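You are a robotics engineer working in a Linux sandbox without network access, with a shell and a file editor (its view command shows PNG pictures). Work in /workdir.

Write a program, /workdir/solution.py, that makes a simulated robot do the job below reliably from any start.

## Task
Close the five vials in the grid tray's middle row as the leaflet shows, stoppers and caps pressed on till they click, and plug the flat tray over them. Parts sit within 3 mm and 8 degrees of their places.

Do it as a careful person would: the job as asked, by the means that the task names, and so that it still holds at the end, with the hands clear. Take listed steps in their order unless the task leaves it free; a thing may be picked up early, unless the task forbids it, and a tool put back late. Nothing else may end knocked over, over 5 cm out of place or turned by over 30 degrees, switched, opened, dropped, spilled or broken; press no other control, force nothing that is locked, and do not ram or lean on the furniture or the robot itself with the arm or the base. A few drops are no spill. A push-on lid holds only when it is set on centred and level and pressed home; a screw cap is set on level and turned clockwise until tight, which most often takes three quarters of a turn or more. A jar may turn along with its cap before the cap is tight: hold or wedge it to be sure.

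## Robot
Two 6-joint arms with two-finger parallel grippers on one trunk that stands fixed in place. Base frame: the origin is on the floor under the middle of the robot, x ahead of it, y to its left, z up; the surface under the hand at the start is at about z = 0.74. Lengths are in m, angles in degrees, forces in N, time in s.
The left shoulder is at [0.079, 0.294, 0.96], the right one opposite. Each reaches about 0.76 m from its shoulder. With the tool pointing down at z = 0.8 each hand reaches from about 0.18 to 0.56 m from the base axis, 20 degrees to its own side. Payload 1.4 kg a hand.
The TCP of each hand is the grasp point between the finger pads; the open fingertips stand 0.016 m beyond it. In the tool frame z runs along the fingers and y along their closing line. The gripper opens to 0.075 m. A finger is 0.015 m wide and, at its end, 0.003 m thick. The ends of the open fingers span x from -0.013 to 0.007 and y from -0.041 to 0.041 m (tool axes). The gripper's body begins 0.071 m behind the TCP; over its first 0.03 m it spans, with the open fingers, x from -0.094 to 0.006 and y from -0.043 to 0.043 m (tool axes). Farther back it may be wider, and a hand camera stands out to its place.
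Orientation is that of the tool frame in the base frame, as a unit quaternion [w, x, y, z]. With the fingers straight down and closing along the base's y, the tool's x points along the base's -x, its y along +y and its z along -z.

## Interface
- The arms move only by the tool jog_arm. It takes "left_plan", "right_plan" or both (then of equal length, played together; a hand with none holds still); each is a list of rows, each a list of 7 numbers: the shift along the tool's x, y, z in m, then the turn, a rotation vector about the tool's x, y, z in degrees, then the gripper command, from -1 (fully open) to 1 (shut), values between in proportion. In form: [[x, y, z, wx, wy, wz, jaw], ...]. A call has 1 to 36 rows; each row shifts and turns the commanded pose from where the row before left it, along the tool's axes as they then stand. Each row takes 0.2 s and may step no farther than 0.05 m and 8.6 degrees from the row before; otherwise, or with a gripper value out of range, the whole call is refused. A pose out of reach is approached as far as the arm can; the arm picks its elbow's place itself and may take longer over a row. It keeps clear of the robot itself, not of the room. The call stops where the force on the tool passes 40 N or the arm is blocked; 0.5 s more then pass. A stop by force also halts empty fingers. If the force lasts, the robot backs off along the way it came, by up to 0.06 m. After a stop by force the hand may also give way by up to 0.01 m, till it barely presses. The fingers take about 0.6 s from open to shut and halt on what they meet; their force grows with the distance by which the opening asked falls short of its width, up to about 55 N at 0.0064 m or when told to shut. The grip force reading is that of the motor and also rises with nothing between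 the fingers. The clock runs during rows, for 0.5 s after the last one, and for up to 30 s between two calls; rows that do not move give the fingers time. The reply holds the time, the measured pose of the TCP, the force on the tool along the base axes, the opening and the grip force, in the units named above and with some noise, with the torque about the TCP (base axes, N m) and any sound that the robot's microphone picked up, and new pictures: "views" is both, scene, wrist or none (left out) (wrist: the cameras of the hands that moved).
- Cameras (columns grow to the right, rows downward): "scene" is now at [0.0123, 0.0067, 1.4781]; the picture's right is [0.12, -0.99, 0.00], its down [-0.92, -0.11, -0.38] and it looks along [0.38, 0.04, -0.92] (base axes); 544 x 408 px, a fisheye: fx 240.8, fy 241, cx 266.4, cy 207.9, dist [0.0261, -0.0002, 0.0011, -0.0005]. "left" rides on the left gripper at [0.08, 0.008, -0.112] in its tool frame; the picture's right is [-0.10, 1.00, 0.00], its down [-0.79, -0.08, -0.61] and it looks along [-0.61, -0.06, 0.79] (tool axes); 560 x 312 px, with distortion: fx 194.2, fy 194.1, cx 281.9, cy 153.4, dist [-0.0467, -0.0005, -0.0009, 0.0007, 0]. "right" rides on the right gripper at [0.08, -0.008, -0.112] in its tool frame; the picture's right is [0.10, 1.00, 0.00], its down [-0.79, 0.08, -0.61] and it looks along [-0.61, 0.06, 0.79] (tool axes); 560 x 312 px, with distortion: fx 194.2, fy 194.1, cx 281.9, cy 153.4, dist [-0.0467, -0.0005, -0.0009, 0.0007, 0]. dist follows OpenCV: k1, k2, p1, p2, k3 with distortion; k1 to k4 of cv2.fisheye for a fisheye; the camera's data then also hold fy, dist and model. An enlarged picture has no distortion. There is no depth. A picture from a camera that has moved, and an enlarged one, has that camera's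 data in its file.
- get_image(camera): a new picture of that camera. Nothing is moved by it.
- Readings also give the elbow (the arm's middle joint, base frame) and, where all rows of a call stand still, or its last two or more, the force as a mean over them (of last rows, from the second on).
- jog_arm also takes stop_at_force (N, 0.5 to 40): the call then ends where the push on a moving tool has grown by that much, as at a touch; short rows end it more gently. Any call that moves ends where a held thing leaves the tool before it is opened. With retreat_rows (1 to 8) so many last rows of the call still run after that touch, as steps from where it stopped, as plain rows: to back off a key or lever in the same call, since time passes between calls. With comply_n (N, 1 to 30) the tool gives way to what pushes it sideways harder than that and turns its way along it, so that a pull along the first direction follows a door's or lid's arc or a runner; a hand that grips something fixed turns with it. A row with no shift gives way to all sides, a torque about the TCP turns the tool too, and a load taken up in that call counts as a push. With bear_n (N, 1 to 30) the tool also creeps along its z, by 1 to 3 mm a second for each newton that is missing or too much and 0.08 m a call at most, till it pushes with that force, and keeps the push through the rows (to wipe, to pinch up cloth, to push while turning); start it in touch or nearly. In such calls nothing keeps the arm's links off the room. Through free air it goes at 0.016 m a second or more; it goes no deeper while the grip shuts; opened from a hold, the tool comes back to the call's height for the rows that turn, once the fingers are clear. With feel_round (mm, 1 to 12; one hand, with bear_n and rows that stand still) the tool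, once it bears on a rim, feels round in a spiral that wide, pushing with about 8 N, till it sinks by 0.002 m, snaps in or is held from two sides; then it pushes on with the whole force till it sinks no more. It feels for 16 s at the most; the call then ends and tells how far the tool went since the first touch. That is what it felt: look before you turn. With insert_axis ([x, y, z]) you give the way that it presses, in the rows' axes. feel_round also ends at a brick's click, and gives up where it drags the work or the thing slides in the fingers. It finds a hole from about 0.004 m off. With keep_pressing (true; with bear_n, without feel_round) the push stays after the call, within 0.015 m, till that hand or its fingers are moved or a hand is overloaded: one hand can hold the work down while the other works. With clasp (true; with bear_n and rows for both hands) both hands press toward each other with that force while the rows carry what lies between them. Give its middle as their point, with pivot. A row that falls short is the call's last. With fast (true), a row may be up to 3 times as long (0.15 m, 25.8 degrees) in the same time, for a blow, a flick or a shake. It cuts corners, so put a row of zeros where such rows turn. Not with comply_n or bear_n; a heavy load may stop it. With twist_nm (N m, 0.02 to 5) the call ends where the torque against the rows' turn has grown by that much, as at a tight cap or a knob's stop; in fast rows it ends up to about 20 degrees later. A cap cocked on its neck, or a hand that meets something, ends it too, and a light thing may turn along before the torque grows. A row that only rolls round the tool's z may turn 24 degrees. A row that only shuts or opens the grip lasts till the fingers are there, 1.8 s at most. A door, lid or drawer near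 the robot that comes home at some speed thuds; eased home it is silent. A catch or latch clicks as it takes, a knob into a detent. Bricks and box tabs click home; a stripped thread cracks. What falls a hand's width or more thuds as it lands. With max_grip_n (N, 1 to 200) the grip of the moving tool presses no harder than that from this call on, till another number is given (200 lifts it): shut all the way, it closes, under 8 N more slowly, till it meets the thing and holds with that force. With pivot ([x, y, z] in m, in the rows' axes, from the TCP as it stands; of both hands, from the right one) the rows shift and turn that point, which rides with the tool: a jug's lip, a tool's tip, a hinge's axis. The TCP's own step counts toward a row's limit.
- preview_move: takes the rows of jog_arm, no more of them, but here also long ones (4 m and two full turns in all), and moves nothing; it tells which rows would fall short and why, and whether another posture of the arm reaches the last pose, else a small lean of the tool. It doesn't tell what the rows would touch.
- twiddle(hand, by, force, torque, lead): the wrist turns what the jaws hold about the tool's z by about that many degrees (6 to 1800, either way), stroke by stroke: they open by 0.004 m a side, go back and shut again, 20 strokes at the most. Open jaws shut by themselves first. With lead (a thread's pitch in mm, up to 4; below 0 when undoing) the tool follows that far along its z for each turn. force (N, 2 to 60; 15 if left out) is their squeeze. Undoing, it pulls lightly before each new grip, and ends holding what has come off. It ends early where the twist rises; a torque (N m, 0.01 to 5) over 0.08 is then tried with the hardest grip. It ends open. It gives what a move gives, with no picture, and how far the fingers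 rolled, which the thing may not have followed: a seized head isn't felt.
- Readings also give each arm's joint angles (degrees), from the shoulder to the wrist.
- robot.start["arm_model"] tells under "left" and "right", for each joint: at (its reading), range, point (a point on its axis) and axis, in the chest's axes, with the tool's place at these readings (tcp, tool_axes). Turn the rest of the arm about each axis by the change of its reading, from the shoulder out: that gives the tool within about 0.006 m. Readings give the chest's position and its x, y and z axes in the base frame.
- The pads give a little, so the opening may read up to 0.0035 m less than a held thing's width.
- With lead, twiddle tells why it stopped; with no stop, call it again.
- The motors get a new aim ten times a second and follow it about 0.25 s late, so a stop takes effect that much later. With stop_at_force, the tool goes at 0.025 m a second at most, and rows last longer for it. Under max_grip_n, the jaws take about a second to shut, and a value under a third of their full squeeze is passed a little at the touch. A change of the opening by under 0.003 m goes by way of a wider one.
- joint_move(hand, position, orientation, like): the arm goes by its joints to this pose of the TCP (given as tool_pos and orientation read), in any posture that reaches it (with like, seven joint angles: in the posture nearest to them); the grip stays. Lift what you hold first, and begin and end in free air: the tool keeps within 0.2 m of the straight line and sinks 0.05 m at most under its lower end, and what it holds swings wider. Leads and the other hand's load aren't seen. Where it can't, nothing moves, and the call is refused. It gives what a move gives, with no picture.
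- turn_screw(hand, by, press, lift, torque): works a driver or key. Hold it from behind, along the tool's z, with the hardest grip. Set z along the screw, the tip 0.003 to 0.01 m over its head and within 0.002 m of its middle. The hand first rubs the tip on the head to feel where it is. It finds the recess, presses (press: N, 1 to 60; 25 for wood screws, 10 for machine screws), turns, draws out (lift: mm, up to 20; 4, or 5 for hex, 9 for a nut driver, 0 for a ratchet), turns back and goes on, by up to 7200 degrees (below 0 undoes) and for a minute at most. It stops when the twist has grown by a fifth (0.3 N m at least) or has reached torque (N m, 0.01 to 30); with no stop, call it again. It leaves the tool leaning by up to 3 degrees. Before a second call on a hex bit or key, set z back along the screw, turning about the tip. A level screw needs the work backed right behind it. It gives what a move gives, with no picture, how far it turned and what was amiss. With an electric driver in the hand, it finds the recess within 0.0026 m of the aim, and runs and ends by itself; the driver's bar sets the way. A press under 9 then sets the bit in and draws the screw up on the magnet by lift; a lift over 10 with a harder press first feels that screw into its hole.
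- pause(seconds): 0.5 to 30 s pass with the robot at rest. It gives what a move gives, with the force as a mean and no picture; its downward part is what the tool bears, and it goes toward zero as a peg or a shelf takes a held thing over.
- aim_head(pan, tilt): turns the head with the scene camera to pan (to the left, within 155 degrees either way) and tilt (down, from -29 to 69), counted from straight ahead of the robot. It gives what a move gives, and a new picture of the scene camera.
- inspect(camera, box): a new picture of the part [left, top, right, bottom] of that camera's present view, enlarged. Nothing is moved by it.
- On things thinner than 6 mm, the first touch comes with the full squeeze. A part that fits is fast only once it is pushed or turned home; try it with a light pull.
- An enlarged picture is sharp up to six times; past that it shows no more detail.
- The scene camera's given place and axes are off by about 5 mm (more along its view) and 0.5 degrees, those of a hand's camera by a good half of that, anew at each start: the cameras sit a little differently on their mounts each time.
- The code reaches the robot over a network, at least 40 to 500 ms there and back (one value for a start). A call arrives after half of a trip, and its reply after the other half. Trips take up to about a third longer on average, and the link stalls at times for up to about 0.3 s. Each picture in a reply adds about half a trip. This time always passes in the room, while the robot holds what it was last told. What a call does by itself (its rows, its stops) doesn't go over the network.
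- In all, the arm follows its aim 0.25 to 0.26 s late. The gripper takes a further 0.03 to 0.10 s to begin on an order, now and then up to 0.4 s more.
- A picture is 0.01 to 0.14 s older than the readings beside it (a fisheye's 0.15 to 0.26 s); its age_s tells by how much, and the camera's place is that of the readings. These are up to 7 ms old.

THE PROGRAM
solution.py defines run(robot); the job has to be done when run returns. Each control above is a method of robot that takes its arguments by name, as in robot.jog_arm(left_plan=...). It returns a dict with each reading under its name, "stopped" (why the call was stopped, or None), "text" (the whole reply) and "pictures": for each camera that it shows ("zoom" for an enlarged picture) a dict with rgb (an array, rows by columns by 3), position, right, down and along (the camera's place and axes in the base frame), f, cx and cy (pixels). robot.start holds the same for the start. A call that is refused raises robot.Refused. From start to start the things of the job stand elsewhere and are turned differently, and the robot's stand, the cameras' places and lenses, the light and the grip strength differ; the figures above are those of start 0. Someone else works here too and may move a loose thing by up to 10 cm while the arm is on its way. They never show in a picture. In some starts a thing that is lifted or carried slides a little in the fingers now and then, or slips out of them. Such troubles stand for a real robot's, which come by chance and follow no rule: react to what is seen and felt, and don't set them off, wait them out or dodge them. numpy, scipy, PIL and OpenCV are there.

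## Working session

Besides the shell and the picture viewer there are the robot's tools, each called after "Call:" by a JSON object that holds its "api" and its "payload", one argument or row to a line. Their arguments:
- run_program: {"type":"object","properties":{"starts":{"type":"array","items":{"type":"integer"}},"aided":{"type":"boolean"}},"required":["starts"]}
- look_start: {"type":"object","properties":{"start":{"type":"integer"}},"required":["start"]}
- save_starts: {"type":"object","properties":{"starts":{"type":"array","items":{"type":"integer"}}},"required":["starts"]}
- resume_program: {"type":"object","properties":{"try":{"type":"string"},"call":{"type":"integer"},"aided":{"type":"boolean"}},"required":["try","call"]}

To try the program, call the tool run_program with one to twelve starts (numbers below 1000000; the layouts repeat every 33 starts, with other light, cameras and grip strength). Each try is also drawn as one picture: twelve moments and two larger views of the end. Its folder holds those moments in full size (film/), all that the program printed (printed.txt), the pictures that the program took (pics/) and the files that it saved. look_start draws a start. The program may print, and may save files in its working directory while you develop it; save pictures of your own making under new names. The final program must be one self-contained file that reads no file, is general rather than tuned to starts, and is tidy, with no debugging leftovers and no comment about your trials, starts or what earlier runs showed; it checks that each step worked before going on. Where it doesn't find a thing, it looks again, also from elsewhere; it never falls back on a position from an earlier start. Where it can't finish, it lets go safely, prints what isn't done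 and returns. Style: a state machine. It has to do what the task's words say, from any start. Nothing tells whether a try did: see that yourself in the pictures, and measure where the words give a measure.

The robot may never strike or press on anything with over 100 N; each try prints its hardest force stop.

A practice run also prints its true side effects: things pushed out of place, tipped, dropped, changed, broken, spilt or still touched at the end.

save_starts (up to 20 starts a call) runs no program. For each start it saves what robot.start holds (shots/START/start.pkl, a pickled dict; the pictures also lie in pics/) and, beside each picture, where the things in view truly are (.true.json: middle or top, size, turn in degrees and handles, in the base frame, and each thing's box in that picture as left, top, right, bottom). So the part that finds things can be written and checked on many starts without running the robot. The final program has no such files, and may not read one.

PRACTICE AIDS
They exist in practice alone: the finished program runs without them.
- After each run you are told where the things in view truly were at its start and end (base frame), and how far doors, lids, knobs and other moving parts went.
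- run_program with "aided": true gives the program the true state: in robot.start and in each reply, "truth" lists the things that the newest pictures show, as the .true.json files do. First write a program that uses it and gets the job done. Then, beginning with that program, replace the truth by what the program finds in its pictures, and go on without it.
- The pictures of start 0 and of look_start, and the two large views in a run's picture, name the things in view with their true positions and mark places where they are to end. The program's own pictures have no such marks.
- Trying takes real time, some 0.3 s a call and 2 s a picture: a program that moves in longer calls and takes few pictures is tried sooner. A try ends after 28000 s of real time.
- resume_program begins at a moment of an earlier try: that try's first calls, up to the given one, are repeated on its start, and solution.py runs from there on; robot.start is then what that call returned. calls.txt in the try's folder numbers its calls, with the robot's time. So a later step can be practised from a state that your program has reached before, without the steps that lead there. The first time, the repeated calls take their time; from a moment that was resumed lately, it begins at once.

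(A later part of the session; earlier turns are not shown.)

View /workdir/pics/a.png

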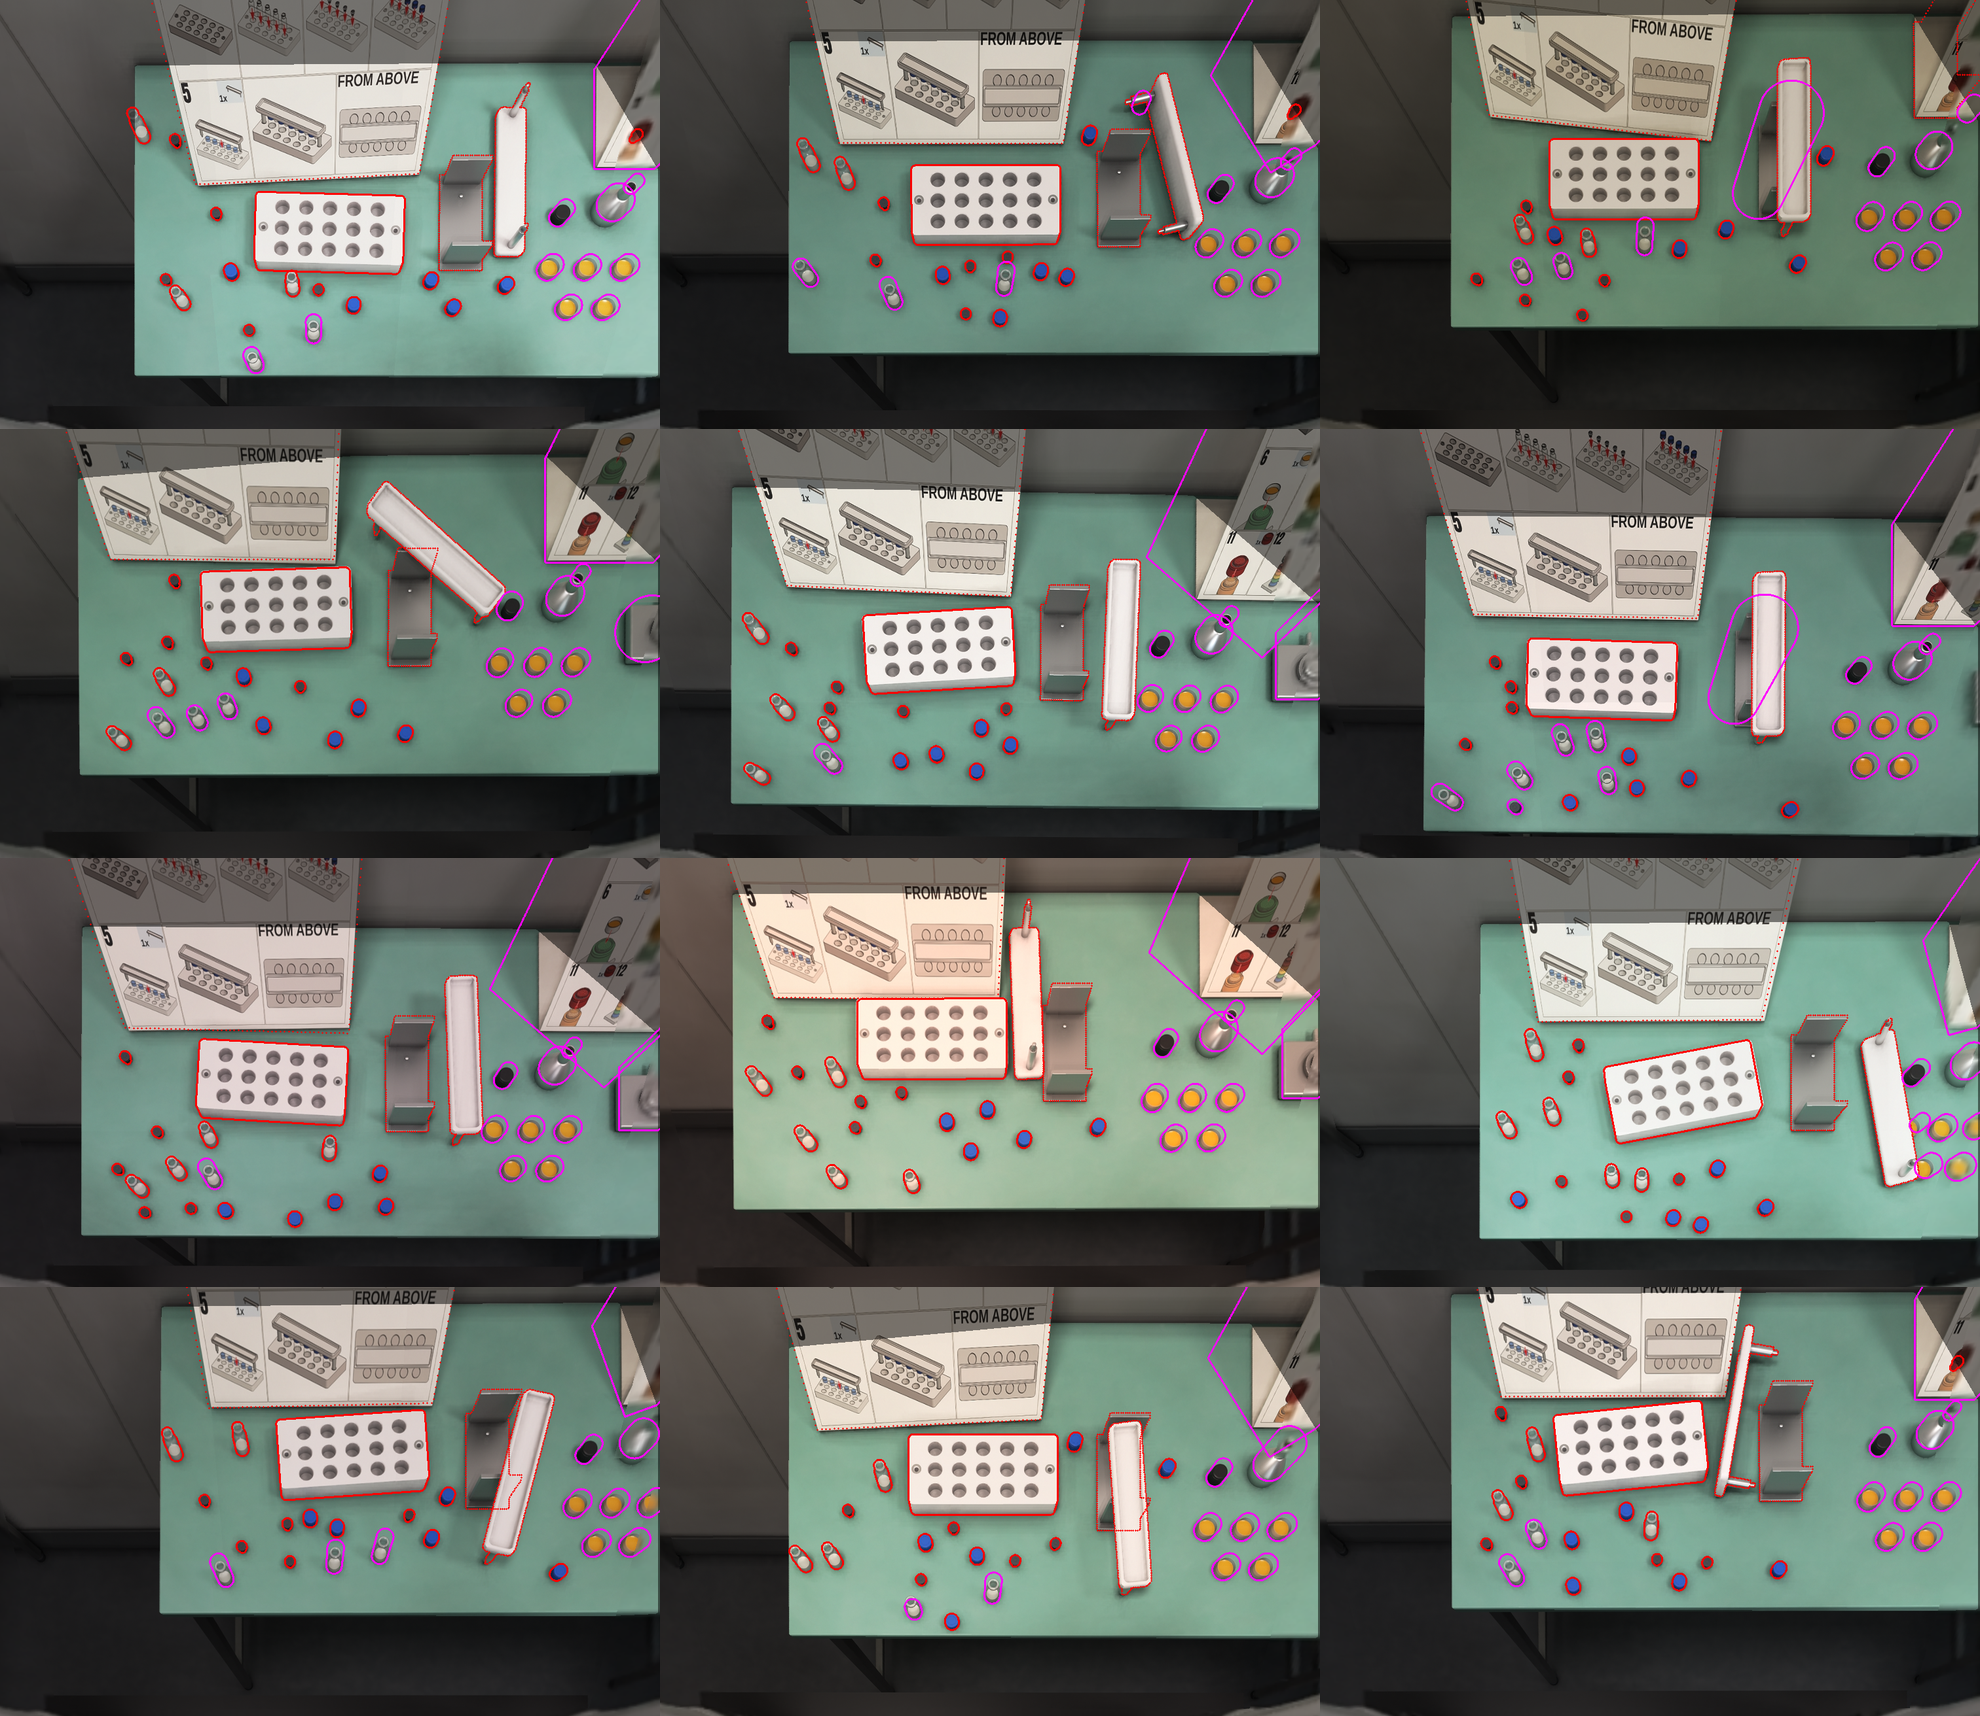

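```bash
cd /workdir && ls -la . src dev && wc -l src/*.py dev/*.py
```

```text
.:
total 76
drwxr-xr-x  9 agent agent  4096 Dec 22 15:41 .
drwxr-xr-x 22 root  root   4096 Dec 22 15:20 ..
drwxr-xr-x  2 agent agent  4096 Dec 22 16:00 __pycache__
drwxr-xr-x  4 agent agent  4096 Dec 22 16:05 dev
drwxr-xr-x  2 agent agent  4096 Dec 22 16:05 pics
drwxr-xr-x 31 agent agent  4096 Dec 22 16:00 runs
drwxr-xr-x 22 agent agent  4096 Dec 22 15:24 shots
-rw-r--r--  1 agent agent 29008 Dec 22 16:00 solution.py
drwxr-xr-x  2 agent agent  4096 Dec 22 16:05 src
drwxr-xr-x  3 agent agent  4096 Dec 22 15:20 start0

dev:
total 240
drwxr-xr-x 4 agent agent   4096 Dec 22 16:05 .
drwxr-xr-x 9 agent agent   4096 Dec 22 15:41 ..
drwxr-xr-x 2 agent agent   4096 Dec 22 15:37 __pycache__
-rw-r--r-- 1 agent agent   5450 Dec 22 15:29 base.py
-rwxr-xr-x 1 agent agent    151 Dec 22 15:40 build.sh
-rw-r--r-- 1 agent agent 113215 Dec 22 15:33 cal.pkl
-rw-r--r-- 1 agent agent   1685 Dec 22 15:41 e1.py
-rw-r--r-- 1 agent agent    306 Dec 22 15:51 e2.py
-rw-r--r-- 1 agent agent   1581 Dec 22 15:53 e3.py
-rw-r--r-- 1 agent agent    669 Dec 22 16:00 e4.py
-rw-r--r-- 1 agent agent   4908 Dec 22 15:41 e_common.py
-rw-r--r-- 1 agent agent    658 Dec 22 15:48 e_res.py
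-rw-r--r-- 1 agent agent    327 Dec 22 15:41 ed.py
-rw-r--r-- 1 agent agent    837 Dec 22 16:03 env.py
-rw-r--r-- 1 agent agent    130 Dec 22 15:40 exp_head.py
-rw-r--r-- 1 agent agent    926 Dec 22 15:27 mont.py
-rw-r--r-- 1 agent agent   8975 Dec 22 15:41 old_arm.py
-rw-r--r-- 1 agent agent    966 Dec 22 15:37 plot.py
drwxr-xr-x 2 agent agent   4096 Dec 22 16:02 src_old
-rw-r--r-- 1 agent agent   1877 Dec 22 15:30 t1.py
-rw-r--r-- 1 agent agent   1291 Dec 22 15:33 t2.py
-rw-r--r-- 1 agent agent   1707 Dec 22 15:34 t3.py
-rw-r--r-- 1 agent agent    783 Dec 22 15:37 t4.py
-rw-r--r-- 1 agent agent   2223 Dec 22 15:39 t5.py
-rw-r--r-- 1 agent agent   1190 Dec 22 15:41 t6.py
-rw-r--r-- 1 agent agent   3474 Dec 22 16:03 t7.py
-rw-r--r-- 1 agent agent   1595 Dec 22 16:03 t8.py
-rw-r--r-- 1 agent agent   1752 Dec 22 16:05 t9.py
-rw-r--r-- 1 agent agent   2962 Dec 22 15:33 trayfit.py

src:
total 48
drwxr-xr-x 2 agent agent  4096 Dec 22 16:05 .
drwxr-xr-x 9 agent agent  4096 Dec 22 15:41 ..
-rw-r--r-- 1 agent agent 15151 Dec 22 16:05 10_geometry.py
-rw-r--r-- 1 agent agent  5725 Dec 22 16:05 20_models.py
-rw-r--r-- 1 agent agent  3547 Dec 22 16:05 25_kinds.py
-rw-r--r-- 1 agent agent 10530 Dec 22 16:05 27_survey.py
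  366 src/10_geometry.py
  119 src/20_models.py
   66 src/25_kinds.py
  186 src/27_survey.py
  102 dev/base.py
   24 dev/e1.py
    6 dev/e2.py
   28 dev/e3.py
   10 dev/e4.py
   63 dev/e_common.py
    9 dev/e_res.py
    9 dev/ed.py
   14 dev/env.py
    5 dev/exp_head.py
   15 dev/mont.py
  186 dev/old_arm.py
   13 dev/plot.py
   32 dev/t1.py
   20 dev/t2.py
   27 dev/t3.py
   11 dev/t4.py
   29 dev/t5.py
   22 dev/t6.py
   43 dev/t7.py
   29 dev/t8.py
   20 dev/t9.py
   48 dev/trayfit.py
 1502 total
```

```bash
cd /workdir && cat src/10_geometry.py
```

```text
"""Closes five vials in the grid tray's middle row and plugs the cover tray over them."""
import itertools
from collections import namedtuple

import cv2
import numpy as np
from scipy.ndimage import map_coordinates
from scipy.spatial.transform import Rotation

MM = 1e-3
DEG = np.pi / 180
X, Y, Z = np.eye(3)
TABLE = 0.74


# ---------------------------------------------------------------- geometry

def norm(v):
    return np.linalg.norm(v, axis=-1)


def unit(v):
    return v / (norm(v)[..., None] + 1e-12)


def wrap(angle, period=2 * np.pi):
    return (angle + period / 2) % period - period / 2


def bearing(v):
    return np.arctan2(v[..., 1], v[..., 0])


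def turn(rotvec):
    return Rotation.from_rotvec(np.array(rotvec).reshape(-1, 3)).as_matrix().reshape(np.shape(rotvec) + (3,))


def turn_of(matrix):
    return Rotation.from_matrix(matrix.reshape(-1, 3, 3)).as_rotvec().reshape(matrix.shape[:-1])


def combinations(*values):
    """One flat array for each list of values; together they run through every combination."""
    return [each.ravel() for each in np.meshgrid(*values, indexing="ij")]


def circle(count):
    angle = (np.arange(count) + 0.5) * 2 * np.pi / count
    return np.c_[np.cos(angle), np.sin(angle), np.zeros(count)]


def beyond(a, b):
    """The signed distance from a body that is bounded by two surfaces at right angles, given those from each."""
    return np.where((a > 0) & (b > 0), np.hypot(a, b), np.maximum(a, b))


class Pose:
    """A rigid placement, or an array of them; calling it carries points from its own frame to the outer one."""

    def __init__(self, p=(0.0, 0.0, 0.0), R=np.eye(3)):
        count = np.broadcast_shapes(np.shape(p)[:-1], np.shape(R)[:-2])
        self.p, self.R = np.zeros(count + (3,)) + p, np.zeros(count + (3, 3)) + R

    @staticmethod
    def stack(poses):
        return Pose(np.concatenate([pose.p.reshape(-1, 3) for pose in poses]),
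                    np.concatenate([pose.R.reshape(-1, 3, 3) for pose in poses]))

    def __call__(self, points):
        return points @ self.R.swapaxes(-1, -2) + (self.p if np.ndim(points) == 1 else self.p[..., None, :])

    def __matmul__(self, other):
        return Pose((self.R @ other.p[..., None])[..., 0] + self.p, self.R @ other.R)

    def __add__(self, shift):
        return Pose(self.p + shift, self.R)

    def __getitem__(self, index):
        return Pose(self.p[index], self.R[index])

    def __len__(self):
        return len(self.p)

    @property
    def inverse(self):
        return Pose(R=self.R.swapaxes(-1, -2)) @ Pose(-self.p)

    @property
    def axis(self):
        return self.R[..., 2]

    @property
    def tilt(self):
        return np.arccos(np.clip(self.R[..., 2, 2], -1, 1))

    def stepped(self, step):
        return Pose(self.p + step[..., :3], turn(step[..., 3:]) @ self.R)

    def step_to(self, other):
        return np.concatenate([other.p - self.p, turn_of(other.R @ self.R.swapaxes(-1, -2))], -1)


def spun(axis, angle):
    return Pose(R=turn(np.multiply.outer(angle, axis)))


def leaning(heading, pitch):
    """The tool with a level closing line and the fingers `pitch` off straight down, toward `heading`."""
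    return spun(Z, heading) @ spun(Y, np.pi - pitch)


def robust_fit(residual, x, spread, scale, rounds=3):
    """Gauss-Newton with Cauchy weights and a zero-mean prior of the given spread."""
    for _ in range(rounds):
        r = residual(x)
        jacobian = np.stack([(residual(x + 1e-6 * e) - r) / 1e-6 for e in np.eye(len(x))], 1)
        weighted = jacobian.T / (scale ** 2 + r ** 2)
        x = x - np.linalg.solve(weighted @ jacobian + np.diag(spread ** -2.0), weighted @ r + x / spread ** 2)
    return x


# ---------------------------------------------------------------- pictures

class View:
    """A picture with its lens and the pose (right, down, along) of its camera."""

    def __init__(self, picture, pose=None):
        self.rgb = np.asarray(picture["rgb"], np.float32)
        self.size = np.array(self.rgb.shape[1::-1])
        self.focal = np.array([picture["f"], picture.get("fy", picture["f"])])
        self.centre = np.array([picture["cx"], picture["cy"]])
        self.model = picture.get("model")
        self.dist = np.array(picture.get("dist", ()), float)
        u, _, v = np.linalg.svd(np.array([picture[axis] for axis in ("right", "down", "along")]).T)
        self.pose = pose or Pose(picture["position"], u @ v)
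        self.clear = np.pad(np.ones(self.size[::-1] - 6, np.uint8), 3)
        self.tool = None

    def pixels(self, flat):
        """Pixels of points on the camera's plane at unit depth."""
        k, r2 = self.dist, (flat ** 2).sum(-1, keepdims=True)
        if self.model == "fisheye":
            r = np.sqrt(r2) + 1e-12
            a = np.arctan(r)
            flat = flat * a / r * (1 + k[0] * a ** 2 + k[1] * a ** 4 + k[2] * a ** 6 + k[3] * a ** 8)
        elif len(k):
            r2 = np.minimum(r2, 5.0)
            skew = k[[3, 2]]
            flat = flat * (1 + k[0] * r2 + k[1] * r2 ** 2 + k[4] * r2 ** 3 + 2 * (flat @ skew)[..., None]) + skew * r2
        return self.centre + self.focal * flat

    def flat(self, pixels):
        flat = (np.asarray(pixels, float) - self.centre) / self.focal
        if not len(self.dist):
            return flat
        undistort = cv2.fisheye.undistortPoints if self.model == "fisheye" else cv2.undistortPoints
        return undistort(flat.reshape(-1, 1, 2), np.eye(3), self.dist).reshape(flat.shape)

    def project(self, points):
        local = (np.asarray(points) - self.pose.p) @ self.pose.R
        return self.pixels(local[..., :2] / np.maximum(local[..., 2:], 1e-3))

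    def on_level(self, pixels, height):
        flat = self.flat(pixels)
        rays = np.concatenate([flat, np.ones_like(flat[..., :1])], -1) @ self.pose.R.T
        return self.pose.p + rays * (height - self.pose.p[2]) / rays[..., 2:]

    def shows(self, pixels):
        at = np.clip(pixels + 0.5, 0, self.size - 1).astype(int)
        return self.clear[at[..., 1], at[..., 0]] > 0

    def mask(self, corners, border=0):
        """Leaves the part of the picture that a convex body takes up, and `border` pixels more, out of all matching."""
        hull = cv2.convexHull(self.project(corners).clip(-5000, 5000).round().astype(np.int32))
        cv2.fillConvexPoly(self.clear, hull, 0)
        cv2.polylines(self.clear, [hull], True, 0, 2 * border + 1)

    def hide(self, shape, pose, border=2):
        for block in shape.blocks:
            self.mask(pose(block.points), border)

    def sample(self, points):
        """Colours at a grid of points in the room; zero outside the picture."""
        return cv2.remap(self.rgb, self.project(points).astype(np.float32), None, cv2.INTER_LINEAR)

    def scale_at(self, point):
        """Pixels per metre at a point."""
        return self.focal[0] / max((point - self.pose.p) @ self.pose.R[:, 2], 0.02)

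    def box_around(self, point, radius):
        """The box whose enlargement shows `radius` round the point."""
        local = self.pose.inverse(point)
        middle, half = local[:2] / local[2], radius / local[2]
        wanted = np.r_[middle - half, middle + half]
        box = np.r_[self.pixels(middle) - 5, self.pixels(middle) + 5]
        gain = 0.7 * self.focal[0] / (1 + (middle @ middle + half if self.model == "fisheye" else 0))
        for _ in range(12):
            corners = self.flat(box[[[0, 1], [2, 1], [0, 3], [2, 3]]])
            box += gain * (wanted - np.r_[corners.min(0), corners.max(0)])
            box = np.clip(box, [0, 0, 16, 16], np.r_[self.size - 16, self.size])
        return [int(round(v)) for v in box]


def blueness(rgb):
    return (rgb[..., 2] - rgb[..., 1]) / 100


def darkness(rgb):
    return -np.sqrt(np.maximum(rgb[..., 1], 0) / 30)


def whiteness(rgb):
    return rgb.min(-1) / 150


def greyness(rgb):
    return 4 * (rgb[..., 0] - rgb[..., 1]) / (rgb[..., 1] + 30)


def find_edges(image, pixels, normals, reach):
    """Along each normal: the offset of the steepest fall (of colour pictures, change) and its size."""
    pace = 0.25 if reach <= 4 else 0.5
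    gap = int(round(2 / pace))
    offsets = np.arange(-reach - 1, reach + 1.01, pace)
    at = pixels[:, None] + normals[:, None] * offsets[:, None]
    layers = np.moveaxis(np.atleast_3d(image), 2, 0)
    profiles = np.stack([map_coordinates(layer, [at[..., 1], at[..., 0]], order=1, mode="nearest")
                         for layer in layers], -1)
    fall = profiles[:, :-gap] - profiles[:, gap:]
    fall = fall[..., 0] if len(layers) == 1 else norm(fall)
    offsets = offsets[gap // 2:-gap // 2]
    peak = (fall * (1 - 0.4 * (offsets / reach) ** 2)).argmax(1)
    size = fall[np.arange(len(peak)), peak]
    weight = np.clip(fall - 0.5 * size[:, None], 0, None) * (abs(offsets - offsets[peak, None]) < 2.5) + 1e-9
    return weight @ offsets / weight.sum(1), size


def drawn(view, outline, pose):
    """A model's edge points, their pixels and their outward normals in the picture."""
    eye = pose.inverse(view.pose.p)
    points, outward = outline(eye)
    ahead = (pose(points) - view.pose.p) @ view.pose.axis > 15 * MM
    points, outward = points[ahead], outward[ahead]
    pixels = view.project(pose(points))
    along = view.project(pose(points + 1e-5 * unit(np.cross(points - eye, outward)))) - pixels
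    return points, pixels, unit(np.c_[along[:, 1], -along[:, 0]])


def seek(view, image, outline, poses, pace, contrast):
    """Of an array of like poses, `pace` apart, the one at which most of a model's edges are met."""
    middle = poses[len(poses) // 2]
    points, pixels, normals = drawn(view, outline, middle)
    few = slice(None, None, 1 + len(points) // 100)
    slope = np.stack(np.gradient(cv2.GaussianBlur(image, (0, 0), 0.8))[::-1], -1) * view.clear[..., None]
    slope = cv2.GaussianBlur(slope / (norm(slope)[..., None] + contrast), (0, 0), 0.8 * pace * view.scale_at(middle.p))
    scores = []
    for first in range(0, len(poses), 5000):
        at = np.clip(view.project(poses[first:first + 5000](points[few])) + 0.5, 0, view.size - 1).astype(int)
        scores.append(-(slope[at[..., 1], at[..., 0]] * normals[few]).sum((1, 2)))
    return poses[np.concatenate(scores).argmax()]


def spread_out(pose, axes, radius, pace):
    """Copies of a pose, shifted over a disc in the plane of the first two axes."""
    steps = np.arange(-(radius // pace), radius // pace + 1) * pace
    shifts = np.stack(combinations(steps, steps), -1)
    return pose + shifts[norm(shifts) <= radius] @ axes[:, :2].T


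class Match(namedtuple("Match", "pose share count")):
    """A fitted pose, with the share and the number of the model's edge points that the picture bears out."""

    @property
    def merit(self):
        return self.count * self.share


def best_of(matches):
    return max(matches, key=lambda match: match.merit, default=Match(None, 0.0, 0))


def match_edges(view, image, outline, guess, spread, reaches, contrast, axes=np.eye(3), start=None, centre=np.zeros(3)):
    """Moves a model from `guess`, or from `start`, till its edges lie on those of the picture.

    `outline(eye)` gives edge points and their outward normals in the model's frame. `spread` tells how far
    `guess` may be off along `axes` and about them at the model's `centre`; `reaches` are the rounds' search widths.
    """
    frame, pivot, back = np.kron(np.eye(2), axes), guess @ Pose(centre), Pose(-centre)
    x = np.zeros(6) if start is None else frame.T @ pivot.step_to(start @ Pose(centre))
    scale = view.scale_at(pivot.p)
    share, count = 0.0, 0
    for reach in reaches:
        reach = max(2.0, np.ceil(reach * scale))
        points, pixels, normals = drawn(view, outline, pivot.stepped(frame @ x) @ back)
        keep = view.shows(pixels)
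        if keep.sum() < 12:
            return Match(guess, 0.0, 0)
        points, pixels, normals = points[keep] - centre, pixels[keep], normals[keep]
        offset, size = find_edges(image, pixels, normals, reach)
        found, edges = size > contrast, pixels + normals * offset[:, None]

        def residual(trial):
            moved = view.project(pivot.stepped(frame @ trial)(points[found]))
            return ((moved - edges[found]) * normals[found]).sum(1)

        x = robust_fit(residual, x, np.asarray(spread) / 3, reach / 4)
        count = int((abs(residual(x)) < max(0.8, 0.2 * MM * scale)).sum())
        share = count / len(points)
    return Match(pivot.stepped(frame @ x) @ back, share, count)


class Block:
    """A convex body: a level rectangle grown by the radii of (radius, height) pairs. All are given in mm."""

    def __init__(self, *profile, half=(0, 0), at=(0, 0)):
        radii, heights = np.array(profile, float).T * MM
        ring = circle(64)
        core = (np.r_[at, 0] + np.sign(ring) * np.r_[half, 0]) * MM
        self.points = np.concatenate([core + ring * r + Z * h for r, h in zip(radii, heights)])
        self.centre = np.r_[np.array(at) * MM, heights[[0, -1]].mean()]
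        self.half = np.r_[np.array(half) * MM, np.ptp(heights) / 2]
        self.radius = radii.max()

    def distance(self, points):
        dx, dy, dz = np.moveaxis(abs(points - self.centre) - self.half, -1, 0)
        return beyond(beyond(dx, dy) - self.radius, dz)

    def rim(self, eye):
        """Corners of the silhouette, and the outward normals of the planes through its sides and the eye."""
        across = np.linalg.svd((self.centre - eye)[None])[2]
        local = (self.points - eye) @ across.T
        corners = self.points[cv2.convexHull((local[:, 1:] / local[:, :1]).astype(np.float32), returnPoints=False)[:, 0]]
        normals = unit(np.cross(corners - eye, np.roll(corners, -1, 0) - corners))
        return corners, normals * np.sign(normals @ (eye - self.centre))[:, None]


class Shape:
    """A union of blocks."""

    def __init__(self, *blocks, pace=0.7 * MM):
        self.blocks, self.pace = blocks, pace
        self.points = np.concatenate([block.points for block in blocks])
        self.centre = (self.points.min(0) + self.points.max(0)) / 2
        self.size = norm(self.points - self.centre).max()
        self.height = self.points[:, 2].max()

    def distance(self, points):
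        return np.min([block.distance(points) for block in self.blocks], 0)

    def outline(self, eye):
        """Points and normals of the silhouette as seen from `eye`."""
        rims = [block.rim(eye) for block in self.blocks]
        parts = []
        for corners, normals in rims:
            sides = np.roll(corners, -1, 0) - corners
            ends = np.cumsum(norm(sides))
            along = np.arange(self.pace / 2, ends[-1], self.pace)
            side = np.searchsorted(ends, along)
            points = corners[side] + sides[side] + unit(sides[side]) * (along - ends[side])[:, None]
            free = np.all([((points + 0.1 * MM * normals[side] - eye) @ other.T).max(1) > 0 for _, other in rims], 0)
            parts.append((points[free], normals[side[free]]))
        return joined(parts)


def joined(outlines):
    return tuple(np.concatenate(each) for each in zip(*outlines))
```

```bash
cd /workdir && cat src/00*.py src/20_models.py src/25_kinds.py
```

```text
# ---------------------------------------------------------------- shapes

STOPPER = Shape(Block((5.5, 0), (6.25, 1), (6.25, 9)), Block((9.5, 9), (9.5, 12.4), (8.9, 13)))
CAP = Shape(Block((12.8, 0), (12.8, 10.5), (12.5, 13.1), (11.7, 13.9)))
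VIAL = Shape(Block((11, 0), (12.4, 1.5), (12.4, 32), (11.5, 35.5), (8, 40)), Block((8, 40), (8, 44)),
             Block((9.5, 44), (10, 44.5), (10, 47.3), (9.3, 48)), pace=MM)
VIAL_LIP = Shape(VIAL.blocks[-1])
POWDER = Shape(Block((10.4, 1.5), (11.2, 2.5), (11.2, 13.2)), pace=MM)

POSTS = [Shape(Block((2.2, 0), (2.8, 0.6), (2.8, 10.3), at=(x, 0)), Block((6, 10.3), (6, 52.4), at=(x, 0)), pace=2 * MM)
         for x in (-122, 122)]
SLAB = Block((4.6, 52.3), (8.1, 53.8), (9.6, 57.3), (9.6, 64), (8.1, 67.5), (4.6, 69), half=(127.4, 17.5))
COVER = Shape(SLAB, *POSTS[0].blocks, *POSTS[1].blocks, pace=3 * MM)
PIN_LENGTH = 10.3 * MM

STAND = Shape(Block((0.5, 0), (0.5, 2), half=(90, 40)),
              *(Block((0.5, 2), (0.5, 57), half=(3.5, 34.5), at=(x, 0)) for x in (-75.5, 75.5)), pace=4 * MM)
LEAFLET = Shape(Block((1, 0), (1, 305), half=(1, 213)), pace=8 * MM)
LEAFLET_LEAN = spun(Y, 30.5 * DEG)
TRUNK = Shape(Block((20, 0), (20, 1020), half=(115, 340)), Block((20, 1020), (20, 1600), half=(90, 120)))

TRAY = Shape(Block((8, -28), (8, 0), half=(129, 56)))
TRAY_HALF = np.array([137, 64]) * MM
TRAY_TOP = TABLE + 28 * MM
HOLE_PITCH = 44 * MM
HOLE_RADIUS = 13 * MM
HOLES = np.array([[i * HOLE_PITCH, j * 38 * MM, 0] for j in (0, -1, 1) for i in range(-2, 3)])
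SOCKETS = np.array([[-122, 0, 0], [122, 0, 0]]) * MM


def vial_outline(eye):
    return joined([shape.outline(eye) for shape in (VIAL, VIAL_LIP, POWDER)])


def straight_edge(a, b, count):
    return np.linspace(a, b, count + 2)[1:-1]


def across_sight(points, tangents, outward, eye):
    """Normals of edges that are square to the line of sight, on the side of `outward`."""
    normals = unit(np.cross(points - eye, tangents))
    return normals * np.sign((normals * outward).sum(-1))[:, None]


def tray_outline(eye):
    """Edges of the grid tray's top face; the normals point from white to dark."""
    out = np.tile(circle(16), (len(HOLES), 1))
    bore = np.repeat(HOLES, 16, 0) + out * HOLE_RADIUS
    chamfer_seen = ((eye - bore) * (Z - out)).sum(1) > 0
    points, normals = [bore + np.where(chamfer_seen[:, None], -Z, out) * MM], [-out]
    for axis, side in itertools.product((0, 1), (-1, 1)):
        normal, along = np.eye(3)[axis] * side, np.eye(3)[1 - axis] * (TRAY_HALF[1 - axis] - 8 * MM)
        middle = normal * (TRAY_HALF[axis] - 0.3 * MM) - Z * 0.3 * MM
        points.append(straight_edge(middle - along, middle + along, 12 + 14 * axis))
        normals.append(np.tile(normal, (len(points[-1]), 1)))
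    points, normals = np.concatenate(points), np.concatenate(normals)
    return points, across_sight(points, np.cross(Z, normals), normals, eye)


# ---------------------------------------------------------------- the hand, in the tool's frame

FULLY_OPEN = 75 * MM
FINGER_TIP = 16 * MM
FINGER_FLAT = 6.5 * MM
FINGER_EDGE = np.array([[-21.6, 0, -4], [-9.4, 0, 11], [-4.5, 0, 16],
                        [6.3, 1.2, 16], [6.3, 2.8, 16], [6.5, 4.2, 7], [6.5, 6.2, -4]]) * MM


def finger_flare(back):
    """The x of a finger's flared edge, `back` behind its tip."""
    return np.interp(back, np.array([0, 36, 62, 90]) * MM, np.array([-4.5, -35, -82, -94]) * MM)


def finger_thickness(back):
    return np.interp(back, np.array([0, 33, 66, 90]) * MM, np.array([2.8, 9, 30, 30]) * MM)


def finger_section(opening, side, back, margin=0.0, count=2):
    return np.stack(combinations(np.linspace(finger_flare(back) - margin, FINGER_FLAT + margin, count),
                                 side * (opening / 2 + np.array([-margin, finger_thickness(back) + margin])),
                                 [FINGER_TIP - back]), -1)


def finger_slabs(opening, margin):
    """Corners of the convex pieces of both fingers."""
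    backs = np.array([0, 33, 48, 62, 88]) * MM - margin
    return [np.concatenate([finger_section(opening, side, back, margin) for back in pair])
            for side in (-1, 1) for pair in zip(backs, backs[1:])]


def fingertips_outline(eye):
    parts = []
    for side in (-1, 1):
        corners, out = (FINGER_EDGE + Y * FULLY_OPEN / 2) * [1, side, 1], Y * side
        for first, count, outward in ((0, 20, -out), (1, 12, -out), (3, 6, Z), (4, 14, out), (5, 14, out)):
            a, b = corners[first:first + 2]
            points = straight_edge(a, b, count)
            parts.append((points, across_sight(points, b - a, outward, eye)))
    return joined(parts)


def hand_balls(opening):
    """Centres and radii of balls that stand for the hand; they grow toward the wrist, whose place is less sure."""
    fingers = [finger_section(opening, side, back * MM, count=2 + back // 20)
               for side in (-1, 1) for back in (0, 7, 14, 22, 32, 42, 52, 64, 86)]
    body = np.stack(combinations(np.linspace(-94, 6, 4), np.linspace(-48, 48, 4), [-71, -101]), -1) * MM
    motors = [[-44, 0, z, 36] for z in (-120, -150, -180)]
    camera = [[x, 0, -122, 12] for x in (10, 30, 50, 70)] + [[88, y, -122, 16] for y in (-8, 8)]
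    balls = np.r_[np.pad(np.concatenate(fingers + [body]), ((0, 0), (0, 1))), np.array(motors + camera) * MM]
    return balls[:, :3], balls[:, 3] + MM + 0.025 * norm(balls[:, :3] - Z * FINGER_TIP)


def pad_point(pitch, depth):
    """The middle of a leaning pad's level section, `depth` above its lowest corner."""
    pad = np.concatenate([finger_section(0, 0, back, count=60) for back in np.arange(0, 30, 0.25) * MM])
    height = leaning(0, pitch)(pad)[:, 2]
    return pad[abs(height - height.min() - depth) < 0.2 * MM].mean(0)


# ---------------------------------------------------------------- the parts and their grips

# Arrays: the tool's poses in the part's frame, the widths between the pads, and how unwelcome each grip is.
Grips = namedtuple("Grips", "poses widths costs")
Thing = namedtuple("Thing", "shape pose")


def round_grips(width, height, depth):
    """Grips across a round part, at every slant to its axis; upright parts are best taken at a small slant."""
    slants = np.arange(-180, 180, 5) * DEG
    slants = np.r_[slants, np.array([42.5, 47.5]) * DEG]
    pads = np.array([pad_point(np.clip(wrap(slant, np.pi), -30 * DEG, 50 * DEG), depth * MM) for slant in slants])
    poses = leaning(0, slants) @ Pose(-pads) + Z * height * MM
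    return Grips(poses, np.full(len(poses), width * MM), np.minimum(((slants - 15 * DEG) / (40 * DEG)) ** 2, 1))


def cover_grips():
    """Grips on the rim, as one holds a plate, and grips on a post, to turn the cover over."""
    along, depth, angle, roll = combinations(np.arange(-99, 100, 11) * MM, np.array([11, 15]) * MM,
                                             np.arange(20, 161, 10) * DEG, [-np.pi / 2, np.pi / 2])
    tips = np.c_[along, depth - 27 * MM, np.full(len(along), SLAB.centre[2])]
    rim = leaning(angle, np.pi / 2) @ spun(Z, roll) @ Pose([-MM, 0, -FINGER_TIP]) + tips
    heading, pitch = combinations(np.arange(0, 360, 15) * DEG, np.arange(-30, 61, 10) * DEG)
    pads = np.array([pad_point(each, 14 * MM) for each in pitch])
    post = spun(X, np.pi) @ leaning(heading, pitch) @ Pose(-pads) + (SOCKETS[0] + Z * 27 * MM)
    poses = Pose.stack([rim, post])
    widths = np.r_[np.full(len(rim), 16.5 * MM), np.full(len(post), 12 * MM)]
    costs = np.r_[(along / (70 * MM)) ** 2 + 0.3 * (depth < 13 * MM), 1 + 0.3 * np.cos(heading) ** 2]
    centres, radii = hand_balls(30 * MM)
    free = (COVER.distance(poses(centres)) - radii).min(1) > 0
    return Grips(poses[free], widths[free], costs[free])


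class Kind:
    """What the program knows of one kind of part.

    Heights are those of the part's foot over the tray's top: where it first meets its seat, and where it is home.
    `rests` are the tilts at which it lies still on the table.
    """

    def __init__(self, name, shape, feature, contrast, grips, entry, home, rests, outline=None, symmetry=36):
        self.name, self.shape, self.feature, self.contrast, self.grips = name, shape, feature, contrast, grips
        self.entry, self.home = entry * MM, home * MM
        self.outline = outline or shape.outline
        self.turns = spun(Z, np.arange(symmetry) * 2 * np.pi / symmetry)
        self.rests = [self.resting(tilt * DEG) for tilt in rests]

    def resting(self, tilt):
        """The part's pose on a surface at the origin, its middle over it."""
        pose = spun(X, tilt) @ Pose(-self.shape.centre)
        return pose + Z * -pose(self.shape.points)[:, 2].min()

    def way_out(self, tools):
        """The shift that takes open fingers clear of the part."""
        if self.shape is COVER:
            return -35 * MM * tools.axis
        return Z * (self.shape.height / 2 + 18 * MM)


VIALS = Kind("vial", VIAL, greyness, 0.04, round_grips(24.8, 28.5, 7), 0, -16, (0, 90), vial_outline)
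STOPPERS = Kind("stopper", STOPPER, darkness, 0.05, round_grips(19, 11, 5), 32, 23, (0, 90))
CAPS = Kind("cap", CAP, blueness, 0.06, round_grips(25.7, 8, 5.5), 36, 25.7, (0, 90))
COVERS = Kind("cover", COVER, greyness, 0.12, cover_grips(), 0, -PIN_LENGTH / MM, (90, 180), symmetry=2)
SMALL_PARTS = (VIALS, STOPPERS, CAPS)cat: 'src/00*.py': No such file or directory
```

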